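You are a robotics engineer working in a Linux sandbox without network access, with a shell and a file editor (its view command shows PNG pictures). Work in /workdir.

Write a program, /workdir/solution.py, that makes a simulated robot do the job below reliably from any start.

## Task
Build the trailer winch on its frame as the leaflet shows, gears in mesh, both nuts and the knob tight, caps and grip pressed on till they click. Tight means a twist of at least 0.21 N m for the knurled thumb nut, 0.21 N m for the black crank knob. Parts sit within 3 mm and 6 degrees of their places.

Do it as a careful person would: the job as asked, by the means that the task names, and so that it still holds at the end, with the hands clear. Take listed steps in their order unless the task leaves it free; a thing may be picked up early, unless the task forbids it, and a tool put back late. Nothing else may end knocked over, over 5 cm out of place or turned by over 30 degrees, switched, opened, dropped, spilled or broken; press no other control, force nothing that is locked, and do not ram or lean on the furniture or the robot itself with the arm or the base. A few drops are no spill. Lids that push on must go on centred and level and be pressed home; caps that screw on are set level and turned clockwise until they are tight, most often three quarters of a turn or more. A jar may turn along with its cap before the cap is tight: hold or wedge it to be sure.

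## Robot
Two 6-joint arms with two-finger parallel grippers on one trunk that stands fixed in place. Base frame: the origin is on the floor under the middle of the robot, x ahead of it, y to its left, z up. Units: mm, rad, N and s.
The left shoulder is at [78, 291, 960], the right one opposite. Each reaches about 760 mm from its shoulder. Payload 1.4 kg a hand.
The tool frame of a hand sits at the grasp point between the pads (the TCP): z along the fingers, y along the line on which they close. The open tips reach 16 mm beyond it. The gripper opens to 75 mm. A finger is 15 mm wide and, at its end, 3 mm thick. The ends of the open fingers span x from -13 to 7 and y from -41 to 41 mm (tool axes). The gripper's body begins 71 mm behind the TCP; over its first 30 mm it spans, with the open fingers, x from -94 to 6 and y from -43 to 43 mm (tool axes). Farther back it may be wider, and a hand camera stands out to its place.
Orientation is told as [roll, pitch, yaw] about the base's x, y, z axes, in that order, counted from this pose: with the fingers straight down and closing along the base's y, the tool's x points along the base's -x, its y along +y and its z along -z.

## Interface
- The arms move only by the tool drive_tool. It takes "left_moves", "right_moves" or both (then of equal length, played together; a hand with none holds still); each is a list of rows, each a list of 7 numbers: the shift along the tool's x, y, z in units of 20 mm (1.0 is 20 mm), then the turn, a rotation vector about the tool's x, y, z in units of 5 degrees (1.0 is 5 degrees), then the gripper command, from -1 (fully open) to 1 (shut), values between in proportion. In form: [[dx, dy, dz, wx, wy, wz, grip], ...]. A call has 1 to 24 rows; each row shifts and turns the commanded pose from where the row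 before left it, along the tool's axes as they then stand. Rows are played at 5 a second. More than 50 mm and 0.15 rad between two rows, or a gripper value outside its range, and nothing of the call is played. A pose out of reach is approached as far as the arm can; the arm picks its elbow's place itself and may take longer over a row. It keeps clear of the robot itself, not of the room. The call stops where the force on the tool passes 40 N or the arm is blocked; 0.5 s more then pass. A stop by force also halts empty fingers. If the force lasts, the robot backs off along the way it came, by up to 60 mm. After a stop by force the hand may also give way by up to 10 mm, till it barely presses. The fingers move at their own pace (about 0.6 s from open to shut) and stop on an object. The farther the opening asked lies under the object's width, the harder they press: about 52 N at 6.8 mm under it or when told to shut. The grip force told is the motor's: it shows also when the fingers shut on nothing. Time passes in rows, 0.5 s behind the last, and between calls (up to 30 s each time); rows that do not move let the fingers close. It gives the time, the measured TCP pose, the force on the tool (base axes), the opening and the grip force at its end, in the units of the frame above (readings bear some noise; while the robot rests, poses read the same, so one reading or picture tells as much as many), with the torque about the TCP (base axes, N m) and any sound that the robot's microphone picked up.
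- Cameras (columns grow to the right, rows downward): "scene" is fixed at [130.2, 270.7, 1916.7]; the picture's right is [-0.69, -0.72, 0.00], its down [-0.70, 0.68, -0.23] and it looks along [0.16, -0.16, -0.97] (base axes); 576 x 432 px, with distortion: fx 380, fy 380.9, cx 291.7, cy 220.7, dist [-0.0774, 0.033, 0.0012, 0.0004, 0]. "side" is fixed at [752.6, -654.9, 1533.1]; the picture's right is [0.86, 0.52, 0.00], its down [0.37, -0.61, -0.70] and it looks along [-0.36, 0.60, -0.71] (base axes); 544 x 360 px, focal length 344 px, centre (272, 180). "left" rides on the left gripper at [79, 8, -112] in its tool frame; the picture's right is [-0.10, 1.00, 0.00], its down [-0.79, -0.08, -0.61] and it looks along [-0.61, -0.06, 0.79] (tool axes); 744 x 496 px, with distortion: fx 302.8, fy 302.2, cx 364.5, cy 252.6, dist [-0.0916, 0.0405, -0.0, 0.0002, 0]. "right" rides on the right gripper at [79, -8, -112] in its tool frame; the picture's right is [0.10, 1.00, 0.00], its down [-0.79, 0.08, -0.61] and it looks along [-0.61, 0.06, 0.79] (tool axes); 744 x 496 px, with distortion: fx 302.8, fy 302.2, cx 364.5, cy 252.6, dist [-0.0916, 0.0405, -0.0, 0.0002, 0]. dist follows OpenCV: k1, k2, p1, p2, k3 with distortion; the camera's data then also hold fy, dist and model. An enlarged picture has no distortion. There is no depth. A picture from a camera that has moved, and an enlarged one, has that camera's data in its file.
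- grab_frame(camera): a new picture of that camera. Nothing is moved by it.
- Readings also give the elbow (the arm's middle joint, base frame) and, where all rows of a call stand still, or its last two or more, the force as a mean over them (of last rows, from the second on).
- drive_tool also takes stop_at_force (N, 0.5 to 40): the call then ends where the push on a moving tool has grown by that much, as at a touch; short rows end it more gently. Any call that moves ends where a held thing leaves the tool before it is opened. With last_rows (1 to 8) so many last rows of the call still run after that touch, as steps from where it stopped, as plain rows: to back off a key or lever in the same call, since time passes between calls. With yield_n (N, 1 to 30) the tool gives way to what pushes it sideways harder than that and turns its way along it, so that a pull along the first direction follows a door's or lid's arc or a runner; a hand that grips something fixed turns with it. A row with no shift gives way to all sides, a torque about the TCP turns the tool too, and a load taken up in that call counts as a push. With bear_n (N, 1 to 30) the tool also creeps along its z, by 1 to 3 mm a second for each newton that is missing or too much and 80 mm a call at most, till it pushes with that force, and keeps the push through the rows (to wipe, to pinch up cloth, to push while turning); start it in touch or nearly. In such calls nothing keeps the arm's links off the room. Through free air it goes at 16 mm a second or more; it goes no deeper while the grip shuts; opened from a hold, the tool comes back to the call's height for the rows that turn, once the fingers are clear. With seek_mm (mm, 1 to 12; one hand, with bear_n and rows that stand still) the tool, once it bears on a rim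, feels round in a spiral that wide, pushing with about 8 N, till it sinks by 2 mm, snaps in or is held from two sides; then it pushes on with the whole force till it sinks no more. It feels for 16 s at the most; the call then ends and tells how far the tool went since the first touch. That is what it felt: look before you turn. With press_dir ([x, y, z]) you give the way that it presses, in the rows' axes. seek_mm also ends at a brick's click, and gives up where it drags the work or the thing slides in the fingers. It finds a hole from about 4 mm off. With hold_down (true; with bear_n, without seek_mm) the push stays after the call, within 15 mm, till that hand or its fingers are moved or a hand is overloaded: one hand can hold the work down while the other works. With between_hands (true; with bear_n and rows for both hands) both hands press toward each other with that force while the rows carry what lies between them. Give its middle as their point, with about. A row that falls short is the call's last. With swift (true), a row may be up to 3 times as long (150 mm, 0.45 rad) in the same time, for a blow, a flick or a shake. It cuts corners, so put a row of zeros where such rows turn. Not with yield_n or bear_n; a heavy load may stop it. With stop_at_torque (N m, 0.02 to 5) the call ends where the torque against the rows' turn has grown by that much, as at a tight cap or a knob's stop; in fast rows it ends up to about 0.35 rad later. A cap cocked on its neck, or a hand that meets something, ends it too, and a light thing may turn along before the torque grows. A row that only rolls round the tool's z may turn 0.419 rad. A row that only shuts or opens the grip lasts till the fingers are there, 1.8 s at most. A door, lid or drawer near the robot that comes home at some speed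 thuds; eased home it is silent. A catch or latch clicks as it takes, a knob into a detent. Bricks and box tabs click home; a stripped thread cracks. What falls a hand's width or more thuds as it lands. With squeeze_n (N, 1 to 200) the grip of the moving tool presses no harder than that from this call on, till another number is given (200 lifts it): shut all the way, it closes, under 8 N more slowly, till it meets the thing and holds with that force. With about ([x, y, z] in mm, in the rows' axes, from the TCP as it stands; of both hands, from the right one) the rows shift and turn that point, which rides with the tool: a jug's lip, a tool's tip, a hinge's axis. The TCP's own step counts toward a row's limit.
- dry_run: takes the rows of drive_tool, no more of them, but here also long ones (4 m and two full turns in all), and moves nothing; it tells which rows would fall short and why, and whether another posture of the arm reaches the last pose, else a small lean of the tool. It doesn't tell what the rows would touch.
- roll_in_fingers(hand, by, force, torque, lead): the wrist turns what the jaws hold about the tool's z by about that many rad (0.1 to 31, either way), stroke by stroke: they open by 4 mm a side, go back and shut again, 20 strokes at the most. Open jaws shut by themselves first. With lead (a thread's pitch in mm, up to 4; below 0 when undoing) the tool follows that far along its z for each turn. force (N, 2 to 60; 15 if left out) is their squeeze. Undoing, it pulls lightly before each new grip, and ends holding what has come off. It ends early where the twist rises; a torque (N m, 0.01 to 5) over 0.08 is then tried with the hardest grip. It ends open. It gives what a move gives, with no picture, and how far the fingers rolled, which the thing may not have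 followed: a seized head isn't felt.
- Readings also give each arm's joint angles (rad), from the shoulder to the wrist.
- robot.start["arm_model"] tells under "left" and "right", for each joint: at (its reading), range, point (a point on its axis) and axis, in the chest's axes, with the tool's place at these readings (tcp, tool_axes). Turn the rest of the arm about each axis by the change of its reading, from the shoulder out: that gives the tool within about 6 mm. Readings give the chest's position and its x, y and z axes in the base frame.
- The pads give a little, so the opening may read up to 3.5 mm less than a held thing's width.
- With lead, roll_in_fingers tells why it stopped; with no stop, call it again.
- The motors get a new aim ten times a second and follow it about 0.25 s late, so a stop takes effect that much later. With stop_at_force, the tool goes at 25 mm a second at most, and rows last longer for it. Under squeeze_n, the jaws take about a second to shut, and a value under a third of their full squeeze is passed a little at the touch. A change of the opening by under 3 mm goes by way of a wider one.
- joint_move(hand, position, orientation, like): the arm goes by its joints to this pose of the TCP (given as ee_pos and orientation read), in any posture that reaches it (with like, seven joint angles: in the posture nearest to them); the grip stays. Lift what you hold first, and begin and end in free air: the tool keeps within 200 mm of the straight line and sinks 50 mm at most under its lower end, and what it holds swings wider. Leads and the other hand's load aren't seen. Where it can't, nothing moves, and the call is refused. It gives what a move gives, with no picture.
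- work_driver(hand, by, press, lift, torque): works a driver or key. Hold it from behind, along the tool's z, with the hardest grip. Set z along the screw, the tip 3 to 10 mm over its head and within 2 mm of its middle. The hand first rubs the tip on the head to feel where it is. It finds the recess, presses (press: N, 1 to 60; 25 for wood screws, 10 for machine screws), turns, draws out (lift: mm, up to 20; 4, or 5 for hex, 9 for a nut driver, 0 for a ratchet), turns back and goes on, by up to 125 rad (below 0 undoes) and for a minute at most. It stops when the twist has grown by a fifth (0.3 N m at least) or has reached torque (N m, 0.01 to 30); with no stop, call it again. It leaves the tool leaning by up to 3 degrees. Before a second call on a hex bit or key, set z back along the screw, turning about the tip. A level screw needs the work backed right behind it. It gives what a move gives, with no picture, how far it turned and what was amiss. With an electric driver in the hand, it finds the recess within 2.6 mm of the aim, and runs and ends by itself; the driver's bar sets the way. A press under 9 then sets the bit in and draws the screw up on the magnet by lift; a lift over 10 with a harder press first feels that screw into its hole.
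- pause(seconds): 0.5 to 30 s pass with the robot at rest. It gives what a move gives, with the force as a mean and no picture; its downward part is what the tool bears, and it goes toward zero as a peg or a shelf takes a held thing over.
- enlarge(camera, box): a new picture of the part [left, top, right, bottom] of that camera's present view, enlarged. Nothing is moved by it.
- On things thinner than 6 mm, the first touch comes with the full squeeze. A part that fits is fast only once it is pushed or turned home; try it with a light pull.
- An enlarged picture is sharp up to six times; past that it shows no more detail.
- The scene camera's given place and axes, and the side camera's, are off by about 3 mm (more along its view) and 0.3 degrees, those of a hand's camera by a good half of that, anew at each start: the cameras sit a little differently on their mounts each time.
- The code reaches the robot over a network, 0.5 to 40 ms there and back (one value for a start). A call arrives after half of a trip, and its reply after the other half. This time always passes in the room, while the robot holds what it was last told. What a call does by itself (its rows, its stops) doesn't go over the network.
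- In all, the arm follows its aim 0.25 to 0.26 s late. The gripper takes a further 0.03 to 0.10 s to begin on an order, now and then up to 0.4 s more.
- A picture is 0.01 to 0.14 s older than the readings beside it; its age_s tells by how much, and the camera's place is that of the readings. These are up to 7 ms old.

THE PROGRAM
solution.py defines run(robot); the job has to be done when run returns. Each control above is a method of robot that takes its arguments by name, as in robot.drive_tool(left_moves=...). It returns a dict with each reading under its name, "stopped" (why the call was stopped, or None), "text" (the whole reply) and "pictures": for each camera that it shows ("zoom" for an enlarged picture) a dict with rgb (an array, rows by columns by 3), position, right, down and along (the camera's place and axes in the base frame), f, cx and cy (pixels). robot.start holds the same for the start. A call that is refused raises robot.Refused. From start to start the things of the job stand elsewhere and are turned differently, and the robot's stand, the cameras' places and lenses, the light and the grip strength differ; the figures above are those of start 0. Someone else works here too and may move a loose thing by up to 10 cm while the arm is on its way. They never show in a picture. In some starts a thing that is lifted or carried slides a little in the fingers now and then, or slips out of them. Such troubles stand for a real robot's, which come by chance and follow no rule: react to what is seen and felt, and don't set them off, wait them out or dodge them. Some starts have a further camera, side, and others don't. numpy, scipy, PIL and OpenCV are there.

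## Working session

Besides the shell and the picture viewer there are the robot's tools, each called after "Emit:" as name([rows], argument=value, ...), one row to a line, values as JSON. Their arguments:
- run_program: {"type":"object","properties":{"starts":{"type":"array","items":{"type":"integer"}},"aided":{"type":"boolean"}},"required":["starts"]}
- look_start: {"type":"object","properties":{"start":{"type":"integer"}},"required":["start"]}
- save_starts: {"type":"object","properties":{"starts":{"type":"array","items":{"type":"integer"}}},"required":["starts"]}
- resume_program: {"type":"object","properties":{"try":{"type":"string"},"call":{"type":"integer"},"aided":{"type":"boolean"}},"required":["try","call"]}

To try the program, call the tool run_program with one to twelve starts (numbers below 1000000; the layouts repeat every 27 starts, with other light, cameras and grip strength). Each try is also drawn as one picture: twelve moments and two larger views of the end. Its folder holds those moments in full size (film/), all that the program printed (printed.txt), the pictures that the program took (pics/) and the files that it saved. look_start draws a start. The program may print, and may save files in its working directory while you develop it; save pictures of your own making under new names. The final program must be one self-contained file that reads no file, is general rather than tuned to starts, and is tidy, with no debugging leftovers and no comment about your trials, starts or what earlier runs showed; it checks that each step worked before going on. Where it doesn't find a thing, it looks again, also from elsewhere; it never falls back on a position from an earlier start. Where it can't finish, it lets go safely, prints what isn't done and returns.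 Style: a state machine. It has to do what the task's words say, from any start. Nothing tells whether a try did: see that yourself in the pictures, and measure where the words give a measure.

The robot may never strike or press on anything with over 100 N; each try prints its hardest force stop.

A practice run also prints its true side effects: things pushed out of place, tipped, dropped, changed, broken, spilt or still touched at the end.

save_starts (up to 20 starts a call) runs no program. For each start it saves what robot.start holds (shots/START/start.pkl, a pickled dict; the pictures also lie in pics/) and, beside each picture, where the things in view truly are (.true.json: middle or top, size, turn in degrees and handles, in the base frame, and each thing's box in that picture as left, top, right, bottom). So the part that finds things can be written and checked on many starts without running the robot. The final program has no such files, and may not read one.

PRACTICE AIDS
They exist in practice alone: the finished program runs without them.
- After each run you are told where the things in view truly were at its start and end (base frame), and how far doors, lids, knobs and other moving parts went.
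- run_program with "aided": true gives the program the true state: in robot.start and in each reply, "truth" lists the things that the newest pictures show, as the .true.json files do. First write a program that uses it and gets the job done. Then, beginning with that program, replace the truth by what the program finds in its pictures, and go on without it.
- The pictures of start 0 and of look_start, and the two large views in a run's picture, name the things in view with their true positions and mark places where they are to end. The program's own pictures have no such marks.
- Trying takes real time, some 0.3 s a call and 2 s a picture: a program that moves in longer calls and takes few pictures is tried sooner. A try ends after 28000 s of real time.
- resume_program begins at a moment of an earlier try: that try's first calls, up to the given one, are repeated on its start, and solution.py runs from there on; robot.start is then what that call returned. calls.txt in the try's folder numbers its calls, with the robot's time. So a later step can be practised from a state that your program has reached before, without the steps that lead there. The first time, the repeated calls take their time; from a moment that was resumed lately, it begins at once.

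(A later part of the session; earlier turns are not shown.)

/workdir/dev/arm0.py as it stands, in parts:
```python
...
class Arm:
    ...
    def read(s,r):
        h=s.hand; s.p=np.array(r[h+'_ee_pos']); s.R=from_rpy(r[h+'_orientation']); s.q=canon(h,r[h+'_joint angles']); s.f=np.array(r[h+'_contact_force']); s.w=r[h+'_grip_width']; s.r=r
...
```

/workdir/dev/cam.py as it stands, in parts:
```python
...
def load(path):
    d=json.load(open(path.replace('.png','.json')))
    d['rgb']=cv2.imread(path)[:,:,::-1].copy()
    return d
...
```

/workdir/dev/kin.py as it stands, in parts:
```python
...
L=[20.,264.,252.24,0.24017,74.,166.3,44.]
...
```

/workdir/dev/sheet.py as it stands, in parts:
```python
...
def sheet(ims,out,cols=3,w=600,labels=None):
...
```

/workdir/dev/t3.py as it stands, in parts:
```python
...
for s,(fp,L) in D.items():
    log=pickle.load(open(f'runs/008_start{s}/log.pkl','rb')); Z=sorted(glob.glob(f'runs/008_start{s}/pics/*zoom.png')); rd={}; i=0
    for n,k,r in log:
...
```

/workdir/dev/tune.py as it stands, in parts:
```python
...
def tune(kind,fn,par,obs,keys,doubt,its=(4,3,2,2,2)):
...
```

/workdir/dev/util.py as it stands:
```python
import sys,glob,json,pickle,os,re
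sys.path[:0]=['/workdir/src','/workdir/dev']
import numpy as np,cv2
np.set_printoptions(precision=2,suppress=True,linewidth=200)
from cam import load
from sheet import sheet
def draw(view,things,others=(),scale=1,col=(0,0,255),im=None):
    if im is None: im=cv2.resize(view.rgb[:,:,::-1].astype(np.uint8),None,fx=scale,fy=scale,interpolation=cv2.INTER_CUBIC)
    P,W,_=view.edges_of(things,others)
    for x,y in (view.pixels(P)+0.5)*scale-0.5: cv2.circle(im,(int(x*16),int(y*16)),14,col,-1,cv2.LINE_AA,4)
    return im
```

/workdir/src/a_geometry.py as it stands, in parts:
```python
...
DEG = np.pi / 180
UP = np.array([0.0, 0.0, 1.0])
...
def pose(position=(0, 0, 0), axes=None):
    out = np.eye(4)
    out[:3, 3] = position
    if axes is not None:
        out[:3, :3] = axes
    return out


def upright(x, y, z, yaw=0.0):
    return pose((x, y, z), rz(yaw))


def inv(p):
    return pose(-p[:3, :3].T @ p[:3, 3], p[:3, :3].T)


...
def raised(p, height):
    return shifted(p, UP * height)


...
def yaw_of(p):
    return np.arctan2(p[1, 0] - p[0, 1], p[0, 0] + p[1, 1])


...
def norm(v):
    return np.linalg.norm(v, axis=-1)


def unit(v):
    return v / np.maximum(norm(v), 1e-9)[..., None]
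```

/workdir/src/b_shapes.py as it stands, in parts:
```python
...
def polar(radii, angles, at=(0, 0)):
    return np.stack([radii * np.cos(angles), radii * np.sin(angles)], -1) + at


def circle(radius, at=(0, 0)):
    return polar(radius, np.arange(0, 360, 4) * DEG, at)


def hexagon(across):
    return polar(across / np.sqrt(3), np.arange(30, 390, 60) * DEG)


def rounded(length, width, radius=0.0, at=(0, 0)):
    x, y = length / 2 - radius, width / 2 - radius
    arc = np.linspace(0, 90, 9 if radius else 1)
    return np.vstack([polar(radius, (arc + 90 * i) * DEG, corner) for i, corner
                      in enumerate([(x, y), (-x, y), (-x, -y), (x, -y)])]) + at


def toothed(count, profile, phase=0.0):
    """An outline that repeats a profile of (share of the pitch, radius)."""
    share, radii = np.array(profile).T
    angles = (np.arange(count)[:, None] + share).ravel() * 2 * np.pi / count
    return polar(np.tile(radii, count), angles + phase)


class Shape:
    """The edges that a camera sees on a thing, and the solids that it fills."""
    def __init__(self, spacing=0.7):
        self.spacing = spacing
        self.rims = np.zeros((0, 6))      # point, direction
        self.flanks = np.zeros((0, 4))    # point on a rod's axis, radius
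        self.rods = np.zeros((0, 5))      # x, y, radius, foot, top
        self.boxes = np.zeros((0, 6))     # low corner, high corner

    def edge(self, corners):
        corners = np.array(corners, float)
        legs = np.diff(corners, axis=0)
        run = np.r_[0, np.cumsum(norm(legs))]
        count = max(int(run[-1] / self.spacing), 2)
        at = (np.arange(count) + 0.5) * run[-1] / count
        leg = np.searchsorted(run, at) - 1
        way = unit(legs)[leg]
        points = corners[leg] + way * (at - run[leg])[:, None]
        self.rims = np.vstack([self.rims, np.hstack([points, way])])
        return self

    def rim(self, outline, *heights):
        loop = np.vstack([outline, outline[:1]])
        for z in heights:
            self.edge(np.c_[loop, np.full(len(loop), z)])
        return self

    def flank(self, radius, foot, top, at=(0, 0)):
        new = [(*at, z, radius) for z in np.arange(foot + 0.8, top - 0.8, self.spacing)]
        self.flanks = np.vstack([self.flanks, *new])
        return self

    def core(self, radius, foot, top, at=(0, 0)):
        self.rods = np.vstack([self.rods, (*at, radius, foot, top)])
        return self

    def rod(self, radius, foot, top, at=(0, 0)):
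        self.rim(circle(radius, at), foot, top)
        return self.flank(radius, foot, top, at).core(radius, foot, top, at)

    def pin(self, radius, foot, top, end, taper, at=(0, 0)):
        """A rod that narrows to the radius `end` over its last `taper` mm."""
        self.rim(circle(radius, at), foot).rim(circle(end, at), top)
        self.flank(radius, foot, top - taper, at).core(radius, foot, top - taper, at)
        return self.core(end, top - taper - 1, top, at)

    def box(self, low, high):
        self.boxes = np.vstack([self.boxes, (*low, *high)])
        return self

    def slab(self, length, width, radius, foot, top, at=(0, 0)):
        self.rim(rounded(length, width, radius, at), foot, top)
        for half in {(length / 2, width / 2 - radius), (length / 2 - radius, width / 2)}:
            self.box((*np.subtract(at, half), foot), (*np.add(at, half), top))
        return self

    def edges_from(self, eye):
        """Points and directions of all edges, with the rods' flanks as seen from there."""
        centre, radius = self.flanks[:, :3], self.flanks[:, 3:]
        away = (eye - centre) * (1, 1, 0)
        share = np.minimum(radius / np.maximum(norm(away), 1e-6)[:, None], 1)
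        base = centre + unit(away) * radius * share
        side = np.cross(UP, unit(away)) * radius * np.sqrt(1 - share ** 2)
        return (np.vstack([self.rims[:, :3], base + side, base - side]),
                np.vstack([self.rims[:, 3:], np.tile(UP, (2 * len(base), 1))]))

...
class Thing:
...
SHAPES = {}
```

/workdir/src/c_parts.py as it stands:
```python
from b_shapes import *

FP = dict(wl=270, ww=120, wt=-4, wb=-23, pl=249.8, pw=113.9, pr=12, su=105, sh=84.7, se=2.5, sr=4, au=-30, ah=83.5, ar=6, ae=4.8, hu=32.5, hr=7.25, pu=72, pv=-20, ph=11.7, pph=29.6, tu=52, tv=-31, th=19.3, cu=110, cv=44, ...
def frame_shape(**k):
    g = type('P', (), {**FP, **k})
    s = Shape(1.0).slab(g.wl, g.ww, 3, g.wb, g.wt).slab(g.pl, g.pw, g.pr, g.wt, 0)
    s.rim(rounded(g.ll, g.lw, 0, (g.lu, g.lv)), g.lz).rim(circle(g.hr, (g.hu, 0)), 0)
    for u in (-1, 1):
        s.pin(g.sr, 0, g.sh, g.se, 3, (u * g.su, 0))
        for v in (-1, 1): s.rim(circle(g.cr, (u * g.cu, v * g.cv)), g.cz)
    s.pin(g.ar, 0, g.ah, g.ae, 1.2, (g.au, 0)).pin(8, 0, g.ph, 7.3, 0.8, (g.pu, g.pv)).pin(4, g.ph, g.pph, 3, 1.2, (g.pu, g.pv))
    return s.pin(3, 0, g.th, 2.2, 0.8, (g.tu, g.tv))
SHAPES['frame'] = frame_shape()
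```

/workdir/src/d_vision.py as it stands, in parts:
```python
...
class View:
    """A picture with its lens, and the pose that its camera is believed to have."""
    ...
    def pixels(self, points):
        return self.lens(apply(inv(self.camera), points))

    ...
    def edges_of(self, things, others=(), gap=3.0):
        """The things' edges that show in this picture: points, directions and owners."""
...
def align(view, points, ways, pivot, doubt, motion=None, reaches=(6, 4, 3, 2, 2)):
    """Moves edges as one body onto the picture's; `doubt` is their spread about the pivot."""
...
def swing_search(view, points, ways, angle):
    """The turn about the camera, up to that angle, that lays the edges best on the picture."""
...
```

View /workdir/view/p2.png

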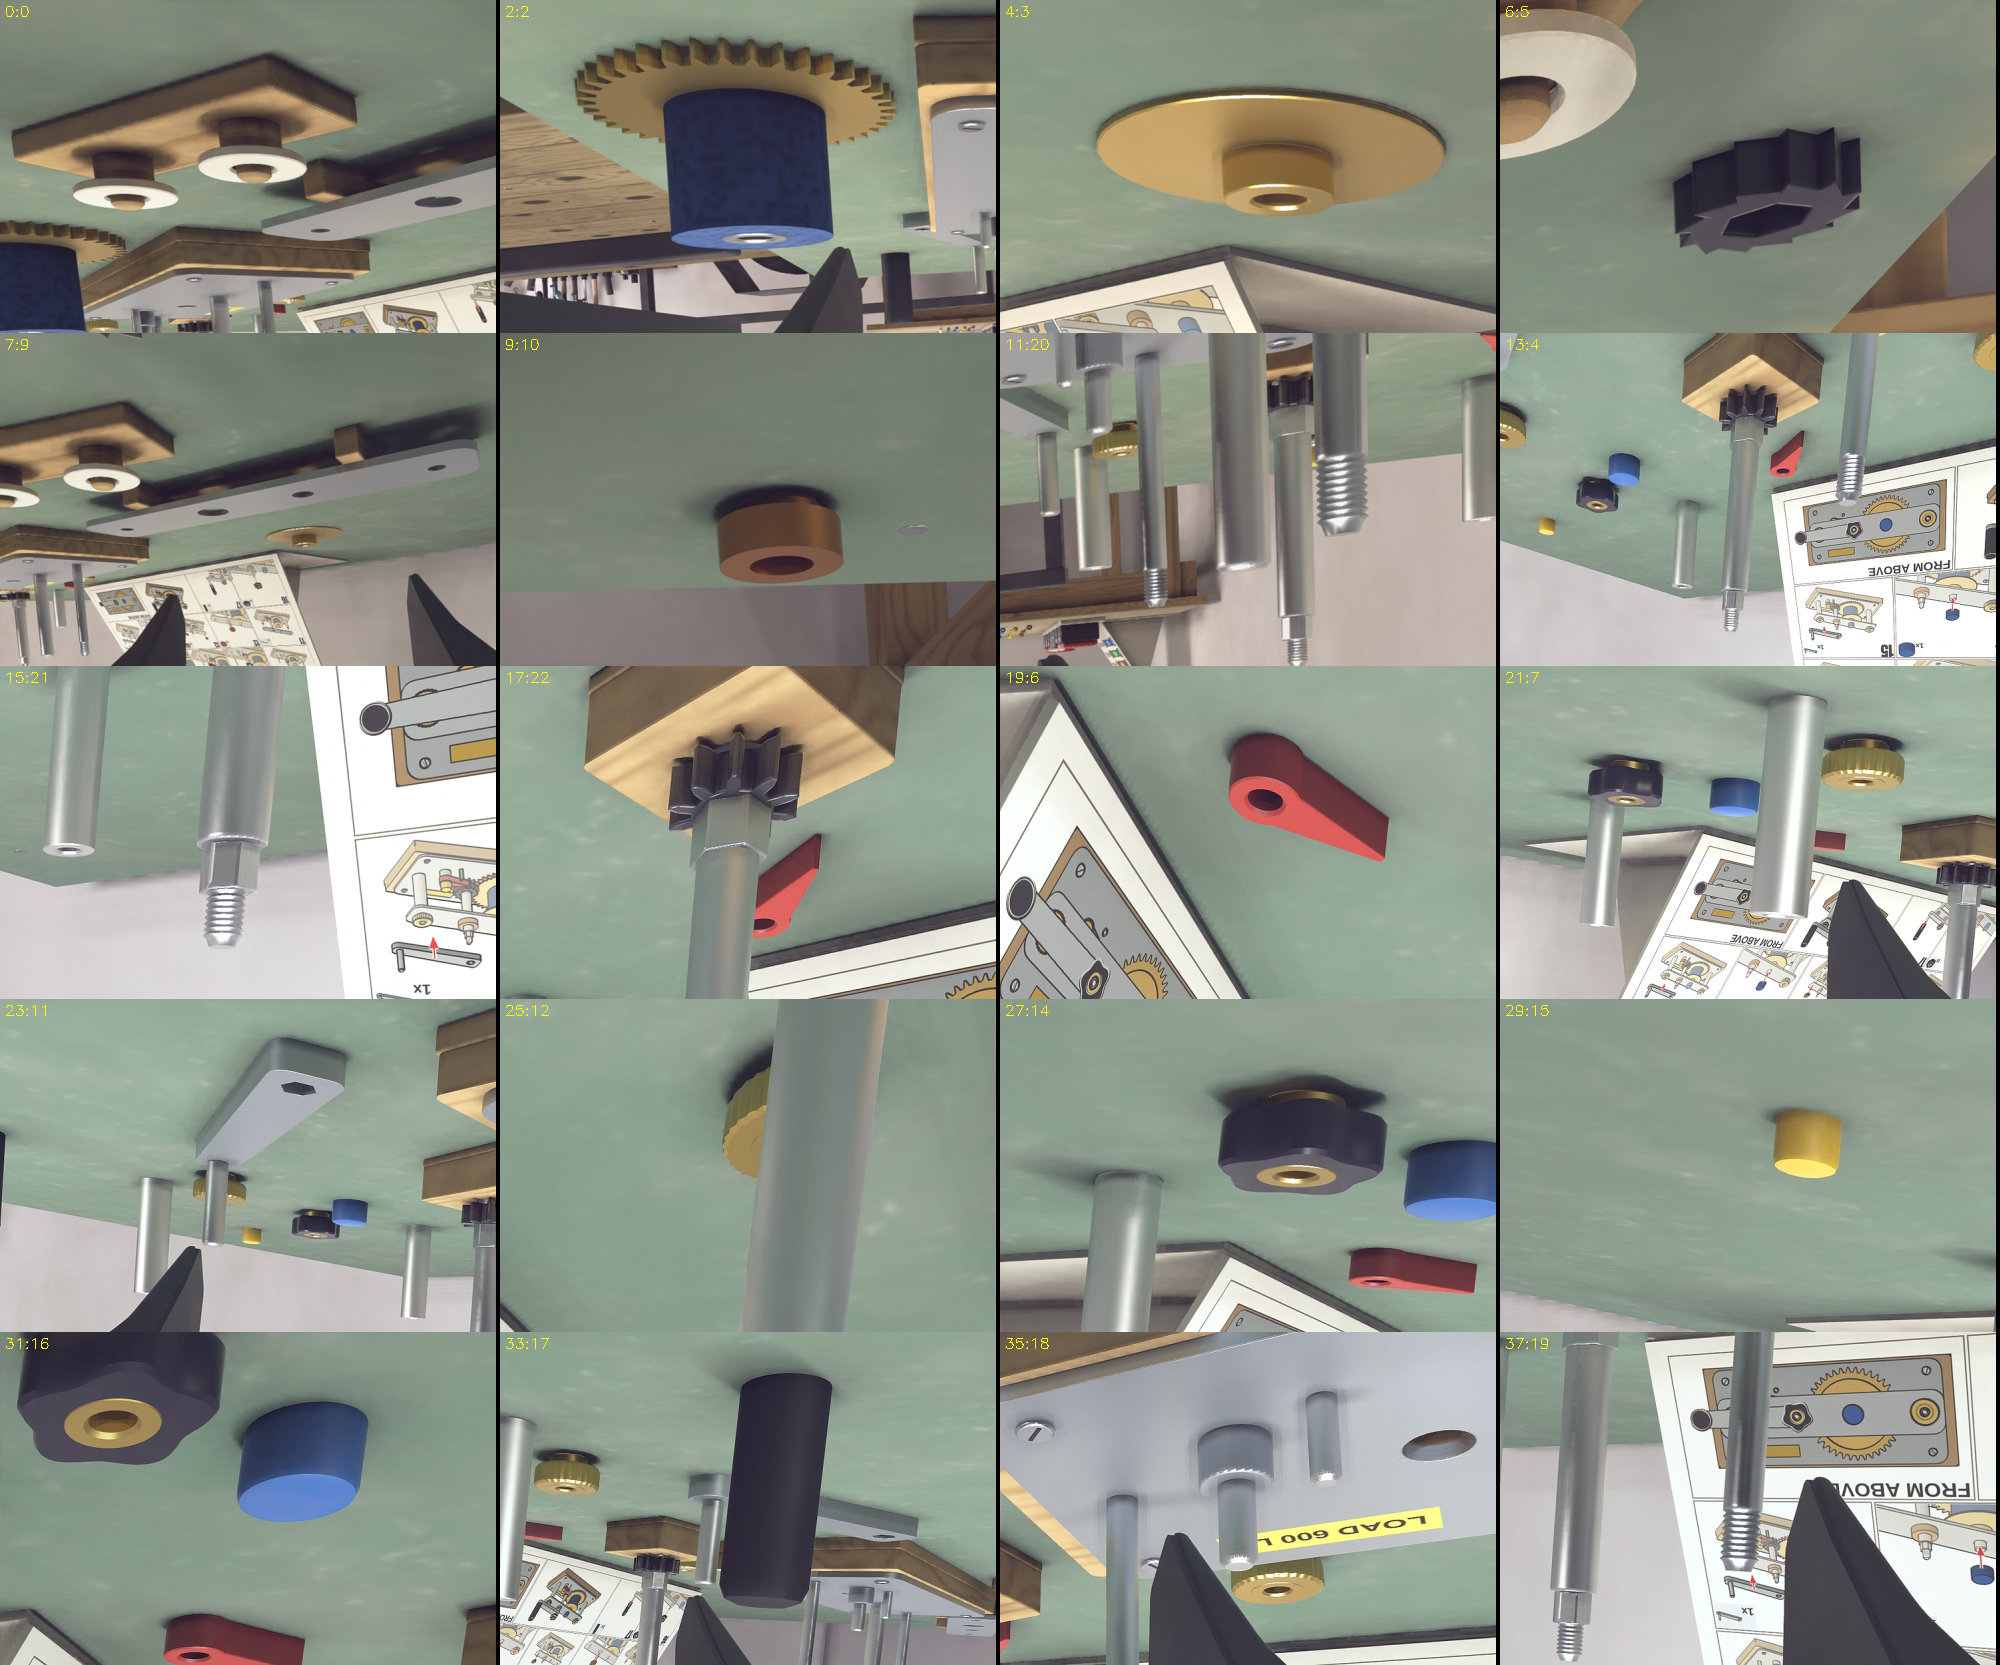

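```bash
cd /workdir && python3 - <<'E'
s=open('src/b_shapes.py').read()
s=s.replace("""np.zeros((0, 6))      # point, direction""","""np.zeros((0, 4, 3))   # point, direction, normals of the two faces""")
a=s.index("    def edge(self, corners):"); b=s.index("    def flank(")
s=s[:a]+'''    def rim(self, outline, z, face=1):
        """A level edge round an anticlockwise outline, on a top (1) or an underside (-1)."""
        corners = np.c_[outline, np.full(len(outline), z)]
        legs = np.roll(corners, -1, 0) - corners
        run = np.r_[0, np.cumsum(norm(legs))]
        at = np.arange(self.spacing / 2, run[-1], self.spacing)
        leg = np.searchsorted(run, at) - 1
        way = unit(legs)[leg]
        new = [corners[leg] + way * (at - run[leg])[:, None], way,
               np.cross(way, UP), np.tile(face * UP, (len(at), 1))]
        self.rims = np.vstack([self.rims, np.stack(new, 1)])
        return self

    def prism(self, outline, foot, top):
        walls = np.cross(unit(np.c_[np.roll(outline, -1, 0) - outline, 0 * outline[:, 0]]), UP)
        for corner, before, after in zip(outline, np.roll(walls, 1, 0), walls):
            if np.cross(before, after)[2] > 0 and before @ after < 0.6:
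                self.rims = np.vstack([self.rims, [
                    [(*corner, z), UP, before, after]
                    for z in np.arange(foot + 0.8, top - 0.8, self.spacing)]])
        return self.rim(outline, foot, -1).rim(outline, top)

'''+s[b:]
s=s.replace("self.rim(circle(radius, at), foot, top)\n","self.prism(circle(radius, at), foot, top)\n")
s=s.replace("self.rim(circle(radius, at), foot).rim(circle(end, at), top)","self.rim(circle(radius, at), foot, -1).rim(circle(end, at), top)")
s=s.replace("self.rim(rounded(length, width, radius, at), foot, top)","self.prism(rounded(length, width, radius, at), foot, top)")
s=s.replace("""        return (np.vstack([self.rims[:, :3], base + side, base - side]),
                np.vstack([self.rims[:, 3:], np.tile(UP, (2 * len(base), 1))]))""","""        facing = np.sum(self.rims[:, 2:] * (eye - self.rims[:, :1]), 2).max(1) > 0
        return (np.vstack([self.rims[facing, 0], base + side, base - side]),
                np.vstack([self.rims[facing, 1], np.tile(UP, (2 * len(base), 1))]))""")
open('src/b_shapes.py','w').write(s)
E
cat > dev/shp.py <<'E'
from util import *
from d_vision import *
def ns(k): return type('P',(),k)
def gear(n,tip,root,wt,wm,wr,ph):
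    mid=(tip+root)/2
    return toothed(n,[(-wr,root),(-wm,mid),(-wt,tip),(wt,tip),(wm,mid),(wr,root)],ph)
def lobed(r,d,p): a=np.arange(0,360,3)*DEG; return polar(r-d*(0.5-0.5*np.cos(5*(a-90*DEG)))**p,a)
def pawl_outline(g):
    a=np.arcsin(g.w/g.r); return np.vstack([polar(g.r,np.linspace(a-np.pi,np.pi-a,60)),[(-g.l,g.t),(-g.l,-g.t)]])
def crank_outline(g):
    o=rounded(g.x1-g.x0,2*g.w0,g.rr,((g.x1+g.x0)/2,0)); o[:,1]-=np.sign(o[:,1])*(o[:,0]>50)*(g.w0-g.w1); return o
DEF={
'washer':(dict(r=16,h=3,hole=6.8),lambda g:Shape().rod(g.r,0,g.h).rim(circle(g.hole),g.h)),
'drum':(dict(tip=52.5,root=46.9,wt=.08,wm=.2,wr=.3,g0=0,g1=8,r=26.5,h=51,ring=9.5,hole=6.8),lambda g:Shape().prism(gear(40,g.tip,g.root,g.wt,g.wm,g.wr,0),g.g0,g.g1).core(g.root,0,g.g1).rod(g.r,g.g1,g.h).rim(circle(g.ring),g.h).rim(circle(g.hole),g.h)),
'cheek':(dict(r=40,t=2,hub=13,h=12,hole=6.8),lambda g:Shape().rod(g.r,0,g.t).rod(g.hub,g.t,g.h).rim(circle(g.hole),g.h)),
'shaft':(dict(tip=15,root=9.4,wt=.06,wm=.2,wr=.26,p0=16,p1=26,af=15,x1=40,r=7,s1=110,af2=10,x2=119,tr=3.8,h=130,e=2.5),lambda g:Shape().prism(gear(10,g.tip,g.root,g.wt,g.wm,g.wr,90*DEG),g.p0,g.p1).core(g.root,g.p0,g.p1).prism(hexagon(g.af),g.p1,g.x1).core(g.af/2,g.p1,g.x1).rod(g.r,g.x1,g.s1).prism(hexagon(g.af2),g.s1,g.x2).core(g.af2/2,g.s1,g.x2).pin(g.tr,g.x2,g.h,g.e,1.5)),
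'ring':(dict(tip=18,root=14.5,k=0.05,h=10,af=16),lambda g:Shape().prism(toothed(12,[(0,g.tip),(g.k,g.root)]),0,g.h).core(g.root,0,g.h).rim(hexagon(g.af),g.h)),
'pawl':(dict(r=9,w=7,l=35,t=.7,h=10,hole=4.7),lambda g:Shape().prism(pawl_outline(g),0,g.h).core(g.r,0,g.h).rim(circle(g.hole),g.h)),
'tube':(dict(r=9.5,h=70,hole=4.7),lambda g:Shape().rod(g.r,0,g.h).rim(circle(g.hole),g.h)),
'plate':(dict(l=250,w=48,rr=12,h=4,h1=4.5,h2=6.5,h3=10),lambda g:Shape().slab(g.l,g.w,g.rr,0,g.h).rim(circle(g.h1,(105,0)),g.h).rim(circle(g.h1,(-105,0)),g.h).rim(circle(g.h2,(-30,0)),g.h).rim(circle(g.h3,(32.5,0)),g.h)),
'bush':(dict(r=13.5,s=9.5,z=3.5,h=13,hole=7.3),lambda g:Shape().rod(g.s,0,g.z).rod(g.r,g.z,g.h).rim(circle(g.hole),g.h)),
'crank':(dict(x0=-13,x1=125,w0=13.3,w1=10,rr=6,t=10,af=11,px=115,pr=5,h=50,e=4),lambda g:Shape().prism(crank_outline(g),0,g.t).box((-11,-9,0),(123,9,g.t)).rim(hexagon(g.af),g.t).pin(g.pr,g.t,g.h,g.e,1,(g.px,0))),
'nut':(dict(r=14.3,s=10,z=4,h=14,hole=4.8),lambda g:Shape().rod(g.s,0,g.z).rod(g.r,g.z,g.h).rim(circle(g.hole),g.h)),
'knob':(dict(r=17,d=3,p=1,s=8.5,z=4,h=16,ins=8.5,hole=4.5),lambda g:Shape().rod(g.s,0,g.z).prism(lobed(g.r,g.d,g.p),g.z,g.h).core(g.r-g.d,g.z,g.h).rim(circle(g.ins),g.h).rim(circle(g.hole),g.h)),
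'ycap':(dict(r=8,h=12,e=7.3),lambda g:Shape().pin(g.r,0,g.h,g.e,1.5)),
'bcap':(dict(r=11,h=14,e=10.3),lambda g:Shape().pin(g.r,0,g.h,g.e,1.5)),
'grip':(dict(r=11,h=56,e=9),lambda g:Shape().pin(g.r,0,g.h,g.e,3)),
'block':(dict(w=50,h=20),lambda g:Shape().slab(g.w,g.w,0,0,g.h)),
'stand':(dict(l=100,w=40,t=6,r=9,z=19,pr=5,ph=26),lambda g:Shape().slab(g.l,g.w,0,0,g.t).flank(g.r,g.t,g.z,(28,0)).flank(g.r,g.t,g.z,(-28,0)).rod(16,g.z,g.z+3,(28,0)).rod(16,g.z,g.z+3,(-28,0)).pin(g.pr,g.z,g.ph,4,1,(28,0)).pin(g.pr,g.z,g.ph,4,1,(-28,0))),
}
def maker(k): return lambda **p: DEF[k][1](ns(p))
KINDS='washer washer drum cheek shaft ring pawl tube tube plate bush crank nut nut knob ycap'.split()
OFFS={'pawl':-13,'crank':56}
def truth(s,T=None):
    if T is None: T=json.load(open(f'/workdir/shots/{s}/pics/000_scene.true.json'))['things']
    return [Thing(k,upright(*t['centre'][:2],t['foot_top_z'][0],t['yaw']*DEG)@pose((-OFFS.get(k,0),0,0))) for k,t in zip(KINDS,T)]
E
cat > dev/t6.py <<'E'
from shp import *
import kin
for k in DEF: SHAPES[k]=maker(k)(**DEF[k][0])
T=truth(2)+[Thing('bcap',upright(528,-318,740)),Thing('grip',upright(320,-370,740))]
S=pickle.load(open('runs/011_start2/shots.pkl','rb')); obs={}; ims=[];L=[]
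def add(v,t,ang):
    t=Thing(t.kind,t.pose.copy()); P,W,_=v.edges_of([t])
    if len(P)<50: return
    v.camera=inv(swing_search(v,P,W,ang))@v.camera
    for r in ((10,8,6),(4,3,2)):
        P,W,_=v.edges_of([t]); f=align(v,P,W,t.pose,[4,4,4,.01,.01,.02],reaches=r); t.pose=f.motion@t.pose
    obs.setdefault(t.kind,[]).append((v,t,f.support))
for h,i,C,z,p,R,pc,Rc in S:
    i={21:4,22:4}.get(i,i)
    if i>17: continue
    ts=[T[i]]+([Thing('stand',upright(*(T[0].at+T[1].at)[:2]/2,740,yaw_of(T[0].pose)))] if i==0 else [])+([Thing('block',raised(T[4].pose,-4))] if i==4 and C[2]<820 else [])
    for t in ts: v=View(z); v.camera=pose(pc,Rc)@inv(pose(p,R))@v.told; add(v,t,2.5*DEG)
for s in range(4):
    Z=sorted(glob.glob(f'runs/008_start{s}/pics/*zoom.png')); Ts=truth(s)
    for z in Z[16:]:
        v=View(load(z))
        if v.focal[0]<900: continue
        e=[norm(v.pixels(t.at+[0,0,10])-v.size/2) for t in Ts]
        if min(e)<60: add(v,Ts[int(np.argmin(e))],6*DEG)
for k in obs:
    print(k,np.array([o[2] for o in obs[k]]))
    for o in obs[k]: o[0]._grain={}
pickle.dump(obs,open('/tmp/obs.pkl','wb'))
for k in obs:
    v,t,_=max(obs[k][:2],key=lambda o:o[2]); ims.append(draw(v,[t])); L.append(k)
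for v,t,_ in obs['shaft'][2:6:2]: ims.append(draw(v,[t])); L.append(k)
sheet(ims,'view/p3.png',4,500,L)
E
python3 dev/t6.py
```

```text
washer [0.58 0.56 0.79 0.74 0.71 0.75]
stand [0.29 0.51]
drum [0.31 0.25 0.51 0.5 ]
cheek [0.68 0.67 0.7  0.63]
ring [0.56 0.45 0.41 0.39 0.43]
plate [0.77 0.7 ]
bush [0.52 0.52 0.71 0.69 0.65 0.59]
shaft [0.41 0.39 0.48 0.45 0.38 0.37]
block [0.59 0.59 0.53 0.42]
pawl [0.74 0.57]
tube [0.39 0.62 0.5  0.55 0.57 0.53 0.64 0.55]
crank [0.6 0.6]
nut [0.13 0.37 0.38 0.43 0.33 0.34 0.38 0.28]
knob [0.51 0.47 0.51 0.5  0.46 0.47]
ycap [0.74 0.67 0.84 0.88 0.77 0.79]
bcap [0.51 0.75]
grip [0.36 0.34]
```

View /workdir/view/p3.png

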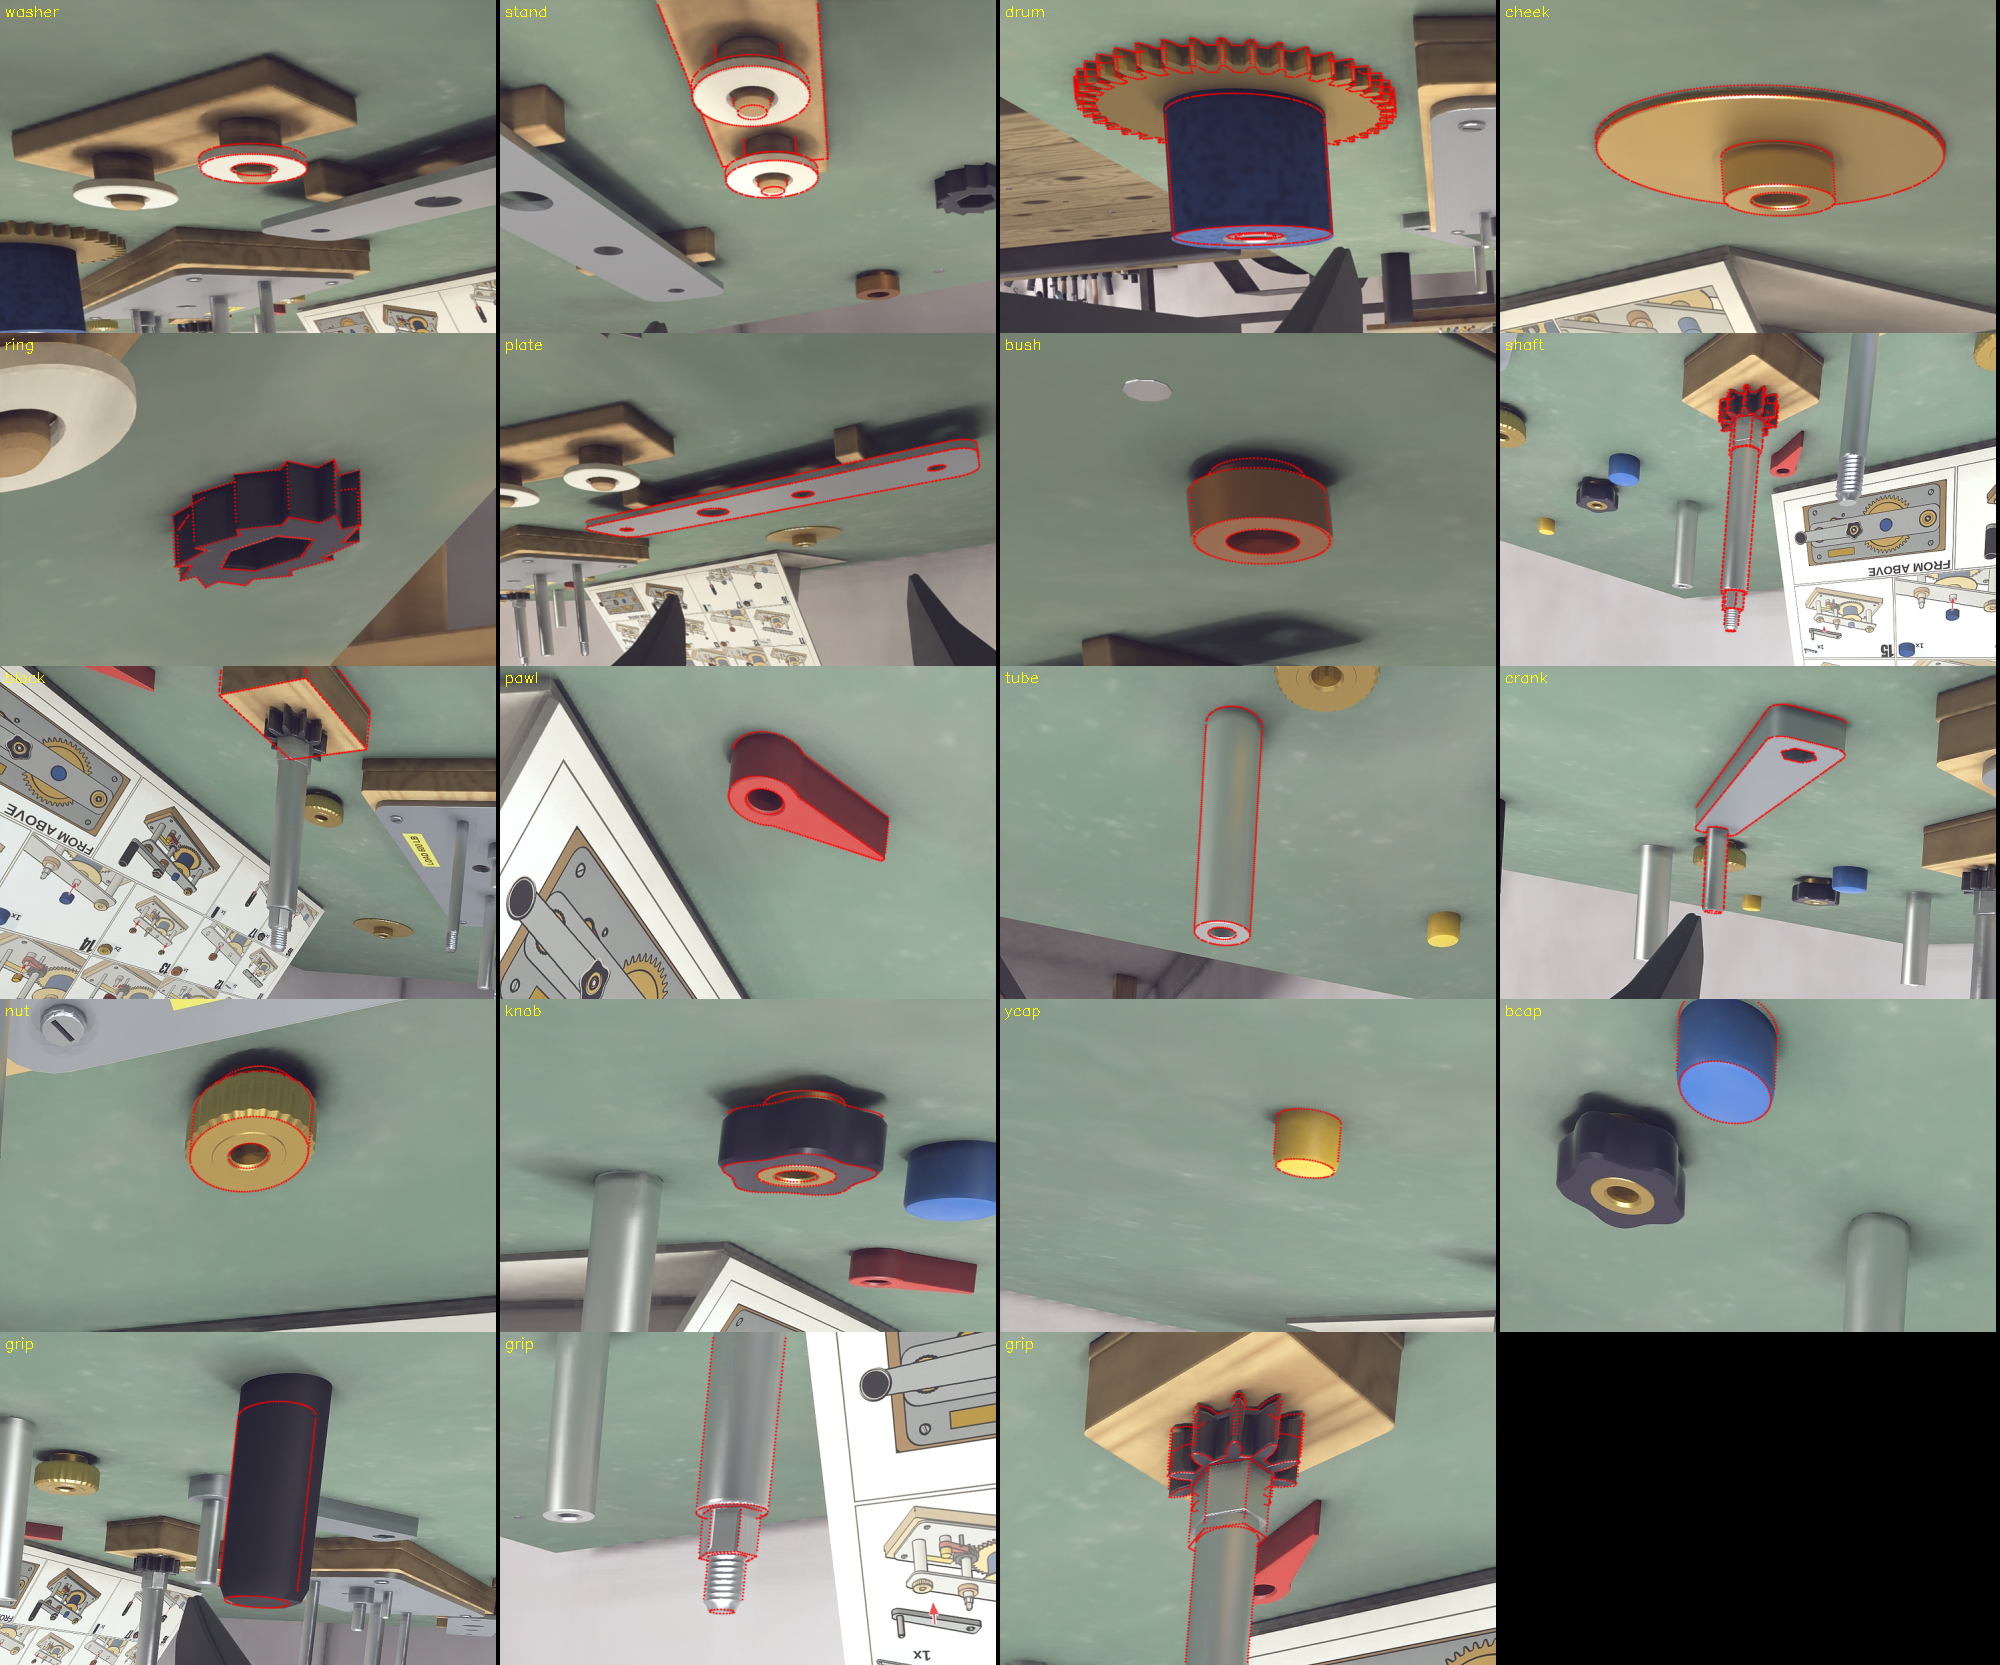

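```bash
cd /workdir && python3 - <<'E'
s=open('dev/shp.py').read()
s=s.replace("x1=40,","x1=37,").replace("dict(r=11,h=56,e=9)","dict(r=12.5,h=62,e=10.5)")
s=s.replace("(dict(r=14.3,s=10,z=4,h=14,hole=4.8),lambda g:Shape().rod(g.s,0,g.z).rod(g.r,g.z,g.h).rim(circle(g.hole),g.h))","(dict(r=14.2,s=10,z=5,z1=12.8,e=13,h=14,hole=4.8,ins=8.5),lambda g:Shape().rod(g.s,0,g.z).rod(g.r,g.z,g.z1).core(g.e,g.z,g.h).rim(circle(g.e),g.h).rim(circle(g.ins),g.h).rim(circle(g.hole),g.h))")
s=s.replace("(dict(r=17,d=3,p=1,s=8.5,z=4,h=16,ins=8.5,hole=4.5),lambda g:Shape().rod(g.s,0,g.z).prism(lobed(g.r,g.d,g.p),g.z,g.h).core(g.r-g.d,g.z,g.h).rim(circle(g.ins),g.h).rim(circle(g.hole),g.h))","(dict(r=17,d=3,p=1,s=8.5,z=5,h=16,e=15.8,ins=8.5,hole=4.5),lambda g:knob(g))")
s=s.replace("DEF={","""def knob(g):
    s=Shape().rod(g.s,0,g.z).rim(lobed(g.r,g.d,g.p),g.z,-1).rim(lobed(g.e,g.d,g.p),g.h).core(g.e-g.d,g.z,g.h).rim(circle(g.ins),g.h).rim(circle(g.hole),g.h)
    for at in polar(g.r-6,np.arange(18,360,72)*DEG): s.flank(6,g.z,g.h-1,at).core(6,g.z,g.h-1,at)
    return s
DEF={""")
open('dev/shp.py','w').write(s)
E
python3 dev/t6.py >/dev/null; cat > dev/t7.py <<'E'
from shp import *
from tune import *
obs=pickle.load(open('/tmp/obs.pkl','rb'))
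FIX=dict(washer='r',drum='tip g0',cheek='r',shaft='tip h',ring='tip',pawl='r',tube='h',plate='l',bush='r',crank='px',nut='r h',knob='r h',ycap='r',bcap='r',grip='r',block='w',stand='')
ims=[];L=[]
for k in sys.argv[1:] or DEF:
    par=dict(DEF[k][0]); o=[(v,t) for v,t,s in obs[k] if s>0.2]
    tune(k,maker(k),par,o,[x for x in par if x not in FIX[k].split()],[4,4,4,.01,.01,.02],its=(6,4,3,2,2))
    print('    range err',np.array([(t.at-t.p0[:3,3])@unit(t.at-v.camera[:3,3]) for v,t in o]))
    if k in 'drum nut knob grip stand'.split():
        for v,t in o[:3]: ims.append(draw(v,[t])); L.append(k)
    for v,t in o: v._grain={}
sheet(ims,'view/p4.png',4,500,L)
E
python3 dev/t7.py
```

```text
washer {'h': 2.32, 'hole': 7.18} [0.72 0.72 0.91 0.89 0.85 0.9 ]
    range err [-3.85 -0.41 -0.8  -0.66 -1.09 -0.63]
drum {'root': 47.0, 'wt': -0.0, 'wm': 0.47, 'wr': 0.21, 'g1': 7.53, 'r': 27.09, 'h': 51.18, 'ring': 10.67, 'hole': 7.18} [0.24 0.18 0.31 0.34]
    range err [-0.1  -1.7  -0.41 -0.29]
cheek {'t': 1.64, 'hub': 12.8, 'h': 11.87, 'hole': 7.11} [0.7  0.71 0.75 0.7 ]
    range err [-0.64 -0.68 -0.45 -0.24]
shaft {'root': 9.27, 'wt': 0.29, 'wm': 0.08, 'wr': 0.32, 'p0': 18.75, 'p1': 29.13, 'af': 14.96, 'x1': 39.82, 'r': 6.95, 's1': 109.91, 'af2': 9.93, 'x2': 118.98, 'tr': 3.7, 'e': 2.45} [0.36 0.33 0.46 0.47 0.23 0.24]
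    range err [0.61 0.61 3.05 2.57 1.01 0.38]
ring {'root': 14.55, 'k': -0.06, 'h': 9.97, 'af': 16.34} [0.51 0.41 0.38 0.38 0.4 ]
    range err [0.67 1.36 1.13 0.21 0.45]
pawl {'w': 6.93, 'l': 34.61, 't': 1.0, 'h': 9.8, 'hole': 4.51} [0.79 0.57]
    range err [-3.42  4.63]
tube {'r': 9.49, 'hole': 4.6} [0.39 0.63 0.49 0.56 0.58 0.55 0.63 0.56]
    range err [-0.06 -0.16 -0.2   0.2  -0.24 -0.53 -0.33 -0.78]
plate {'w': 48.1, 'rr': 11.96, 'h': 4.01, 'h1': 4.54, 'h2': 6.26, 'h3': 9.83} [0.77 0.71]
    range err [0.11 0.26]
bush {'s': 8.77, 'z': 3.83, 'h': 12.56, 'hole': 6.99} [0.73 0.78 0.91 0.89 0.82 0.76]
    range err [ -0.17 -12.8   -0.26  -0.41  -1.1   -1.09]
crank {'x0': -13.1, 'x1': 125.42, 'w0': 12.83, 'w1': 10.15, 'rr': 6.39, 't': 9.81, 'af': 10.58, 'pr': 4.98, 'h': 49.05, 'e': 4.17} [0.63 0.63]
    range err [-5.34 -2.48]
nut {'s': 9.58, 'z': 5.43, 'z1': 12.89, 'e': 13.33, 'hole': 4.97, 'ins': 8.41} [0.41 0.51 0.38 0.45 0.3  0.44 0.39]
    range err [-3.52  0.24 -1.34  2.32 -0.41  4.84 -1.36]
knob {'d': 2.97, 'p': 0.99, 's': 7.84, 'z': 5.06, 'e': 15.97, 'ins': 8.45, 'hole': 4.57} [0.47 0.25 0.38 0.36 0.33 0.3 ]
    range err [-2.62 -0.29  1.33 -1.83  0.39 -1.45]
ycap {'h': 11.49, 'e': 7.36} [0.83 0.84 0.85 0.89 0.8  0.8 ]
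    range err [-5.89 -0.53  1.1   1.06 -0.42  0.56]
bcap {'h': 13.28, 'e': 10.43} [0.71 0.77]
    range err [-10.07   0.98]
grip {'h': 62.17, 'e': 10.61} [0.61 0.78]
    range err [-0.19  0.67]
block {'h': 19.91} [0.58 0.59 0.54 0.42]
    range err [-0.47 -0.46 -0.54 -0.29]
stand {'l': 102.11, 'w': 40.19, 't': 6.52, 'r': 8.97, 'z': 18.88, 'pr': 5.1, 'ph': 25.21} [0.38 0.61]
    range err [4.11 2.41]
```

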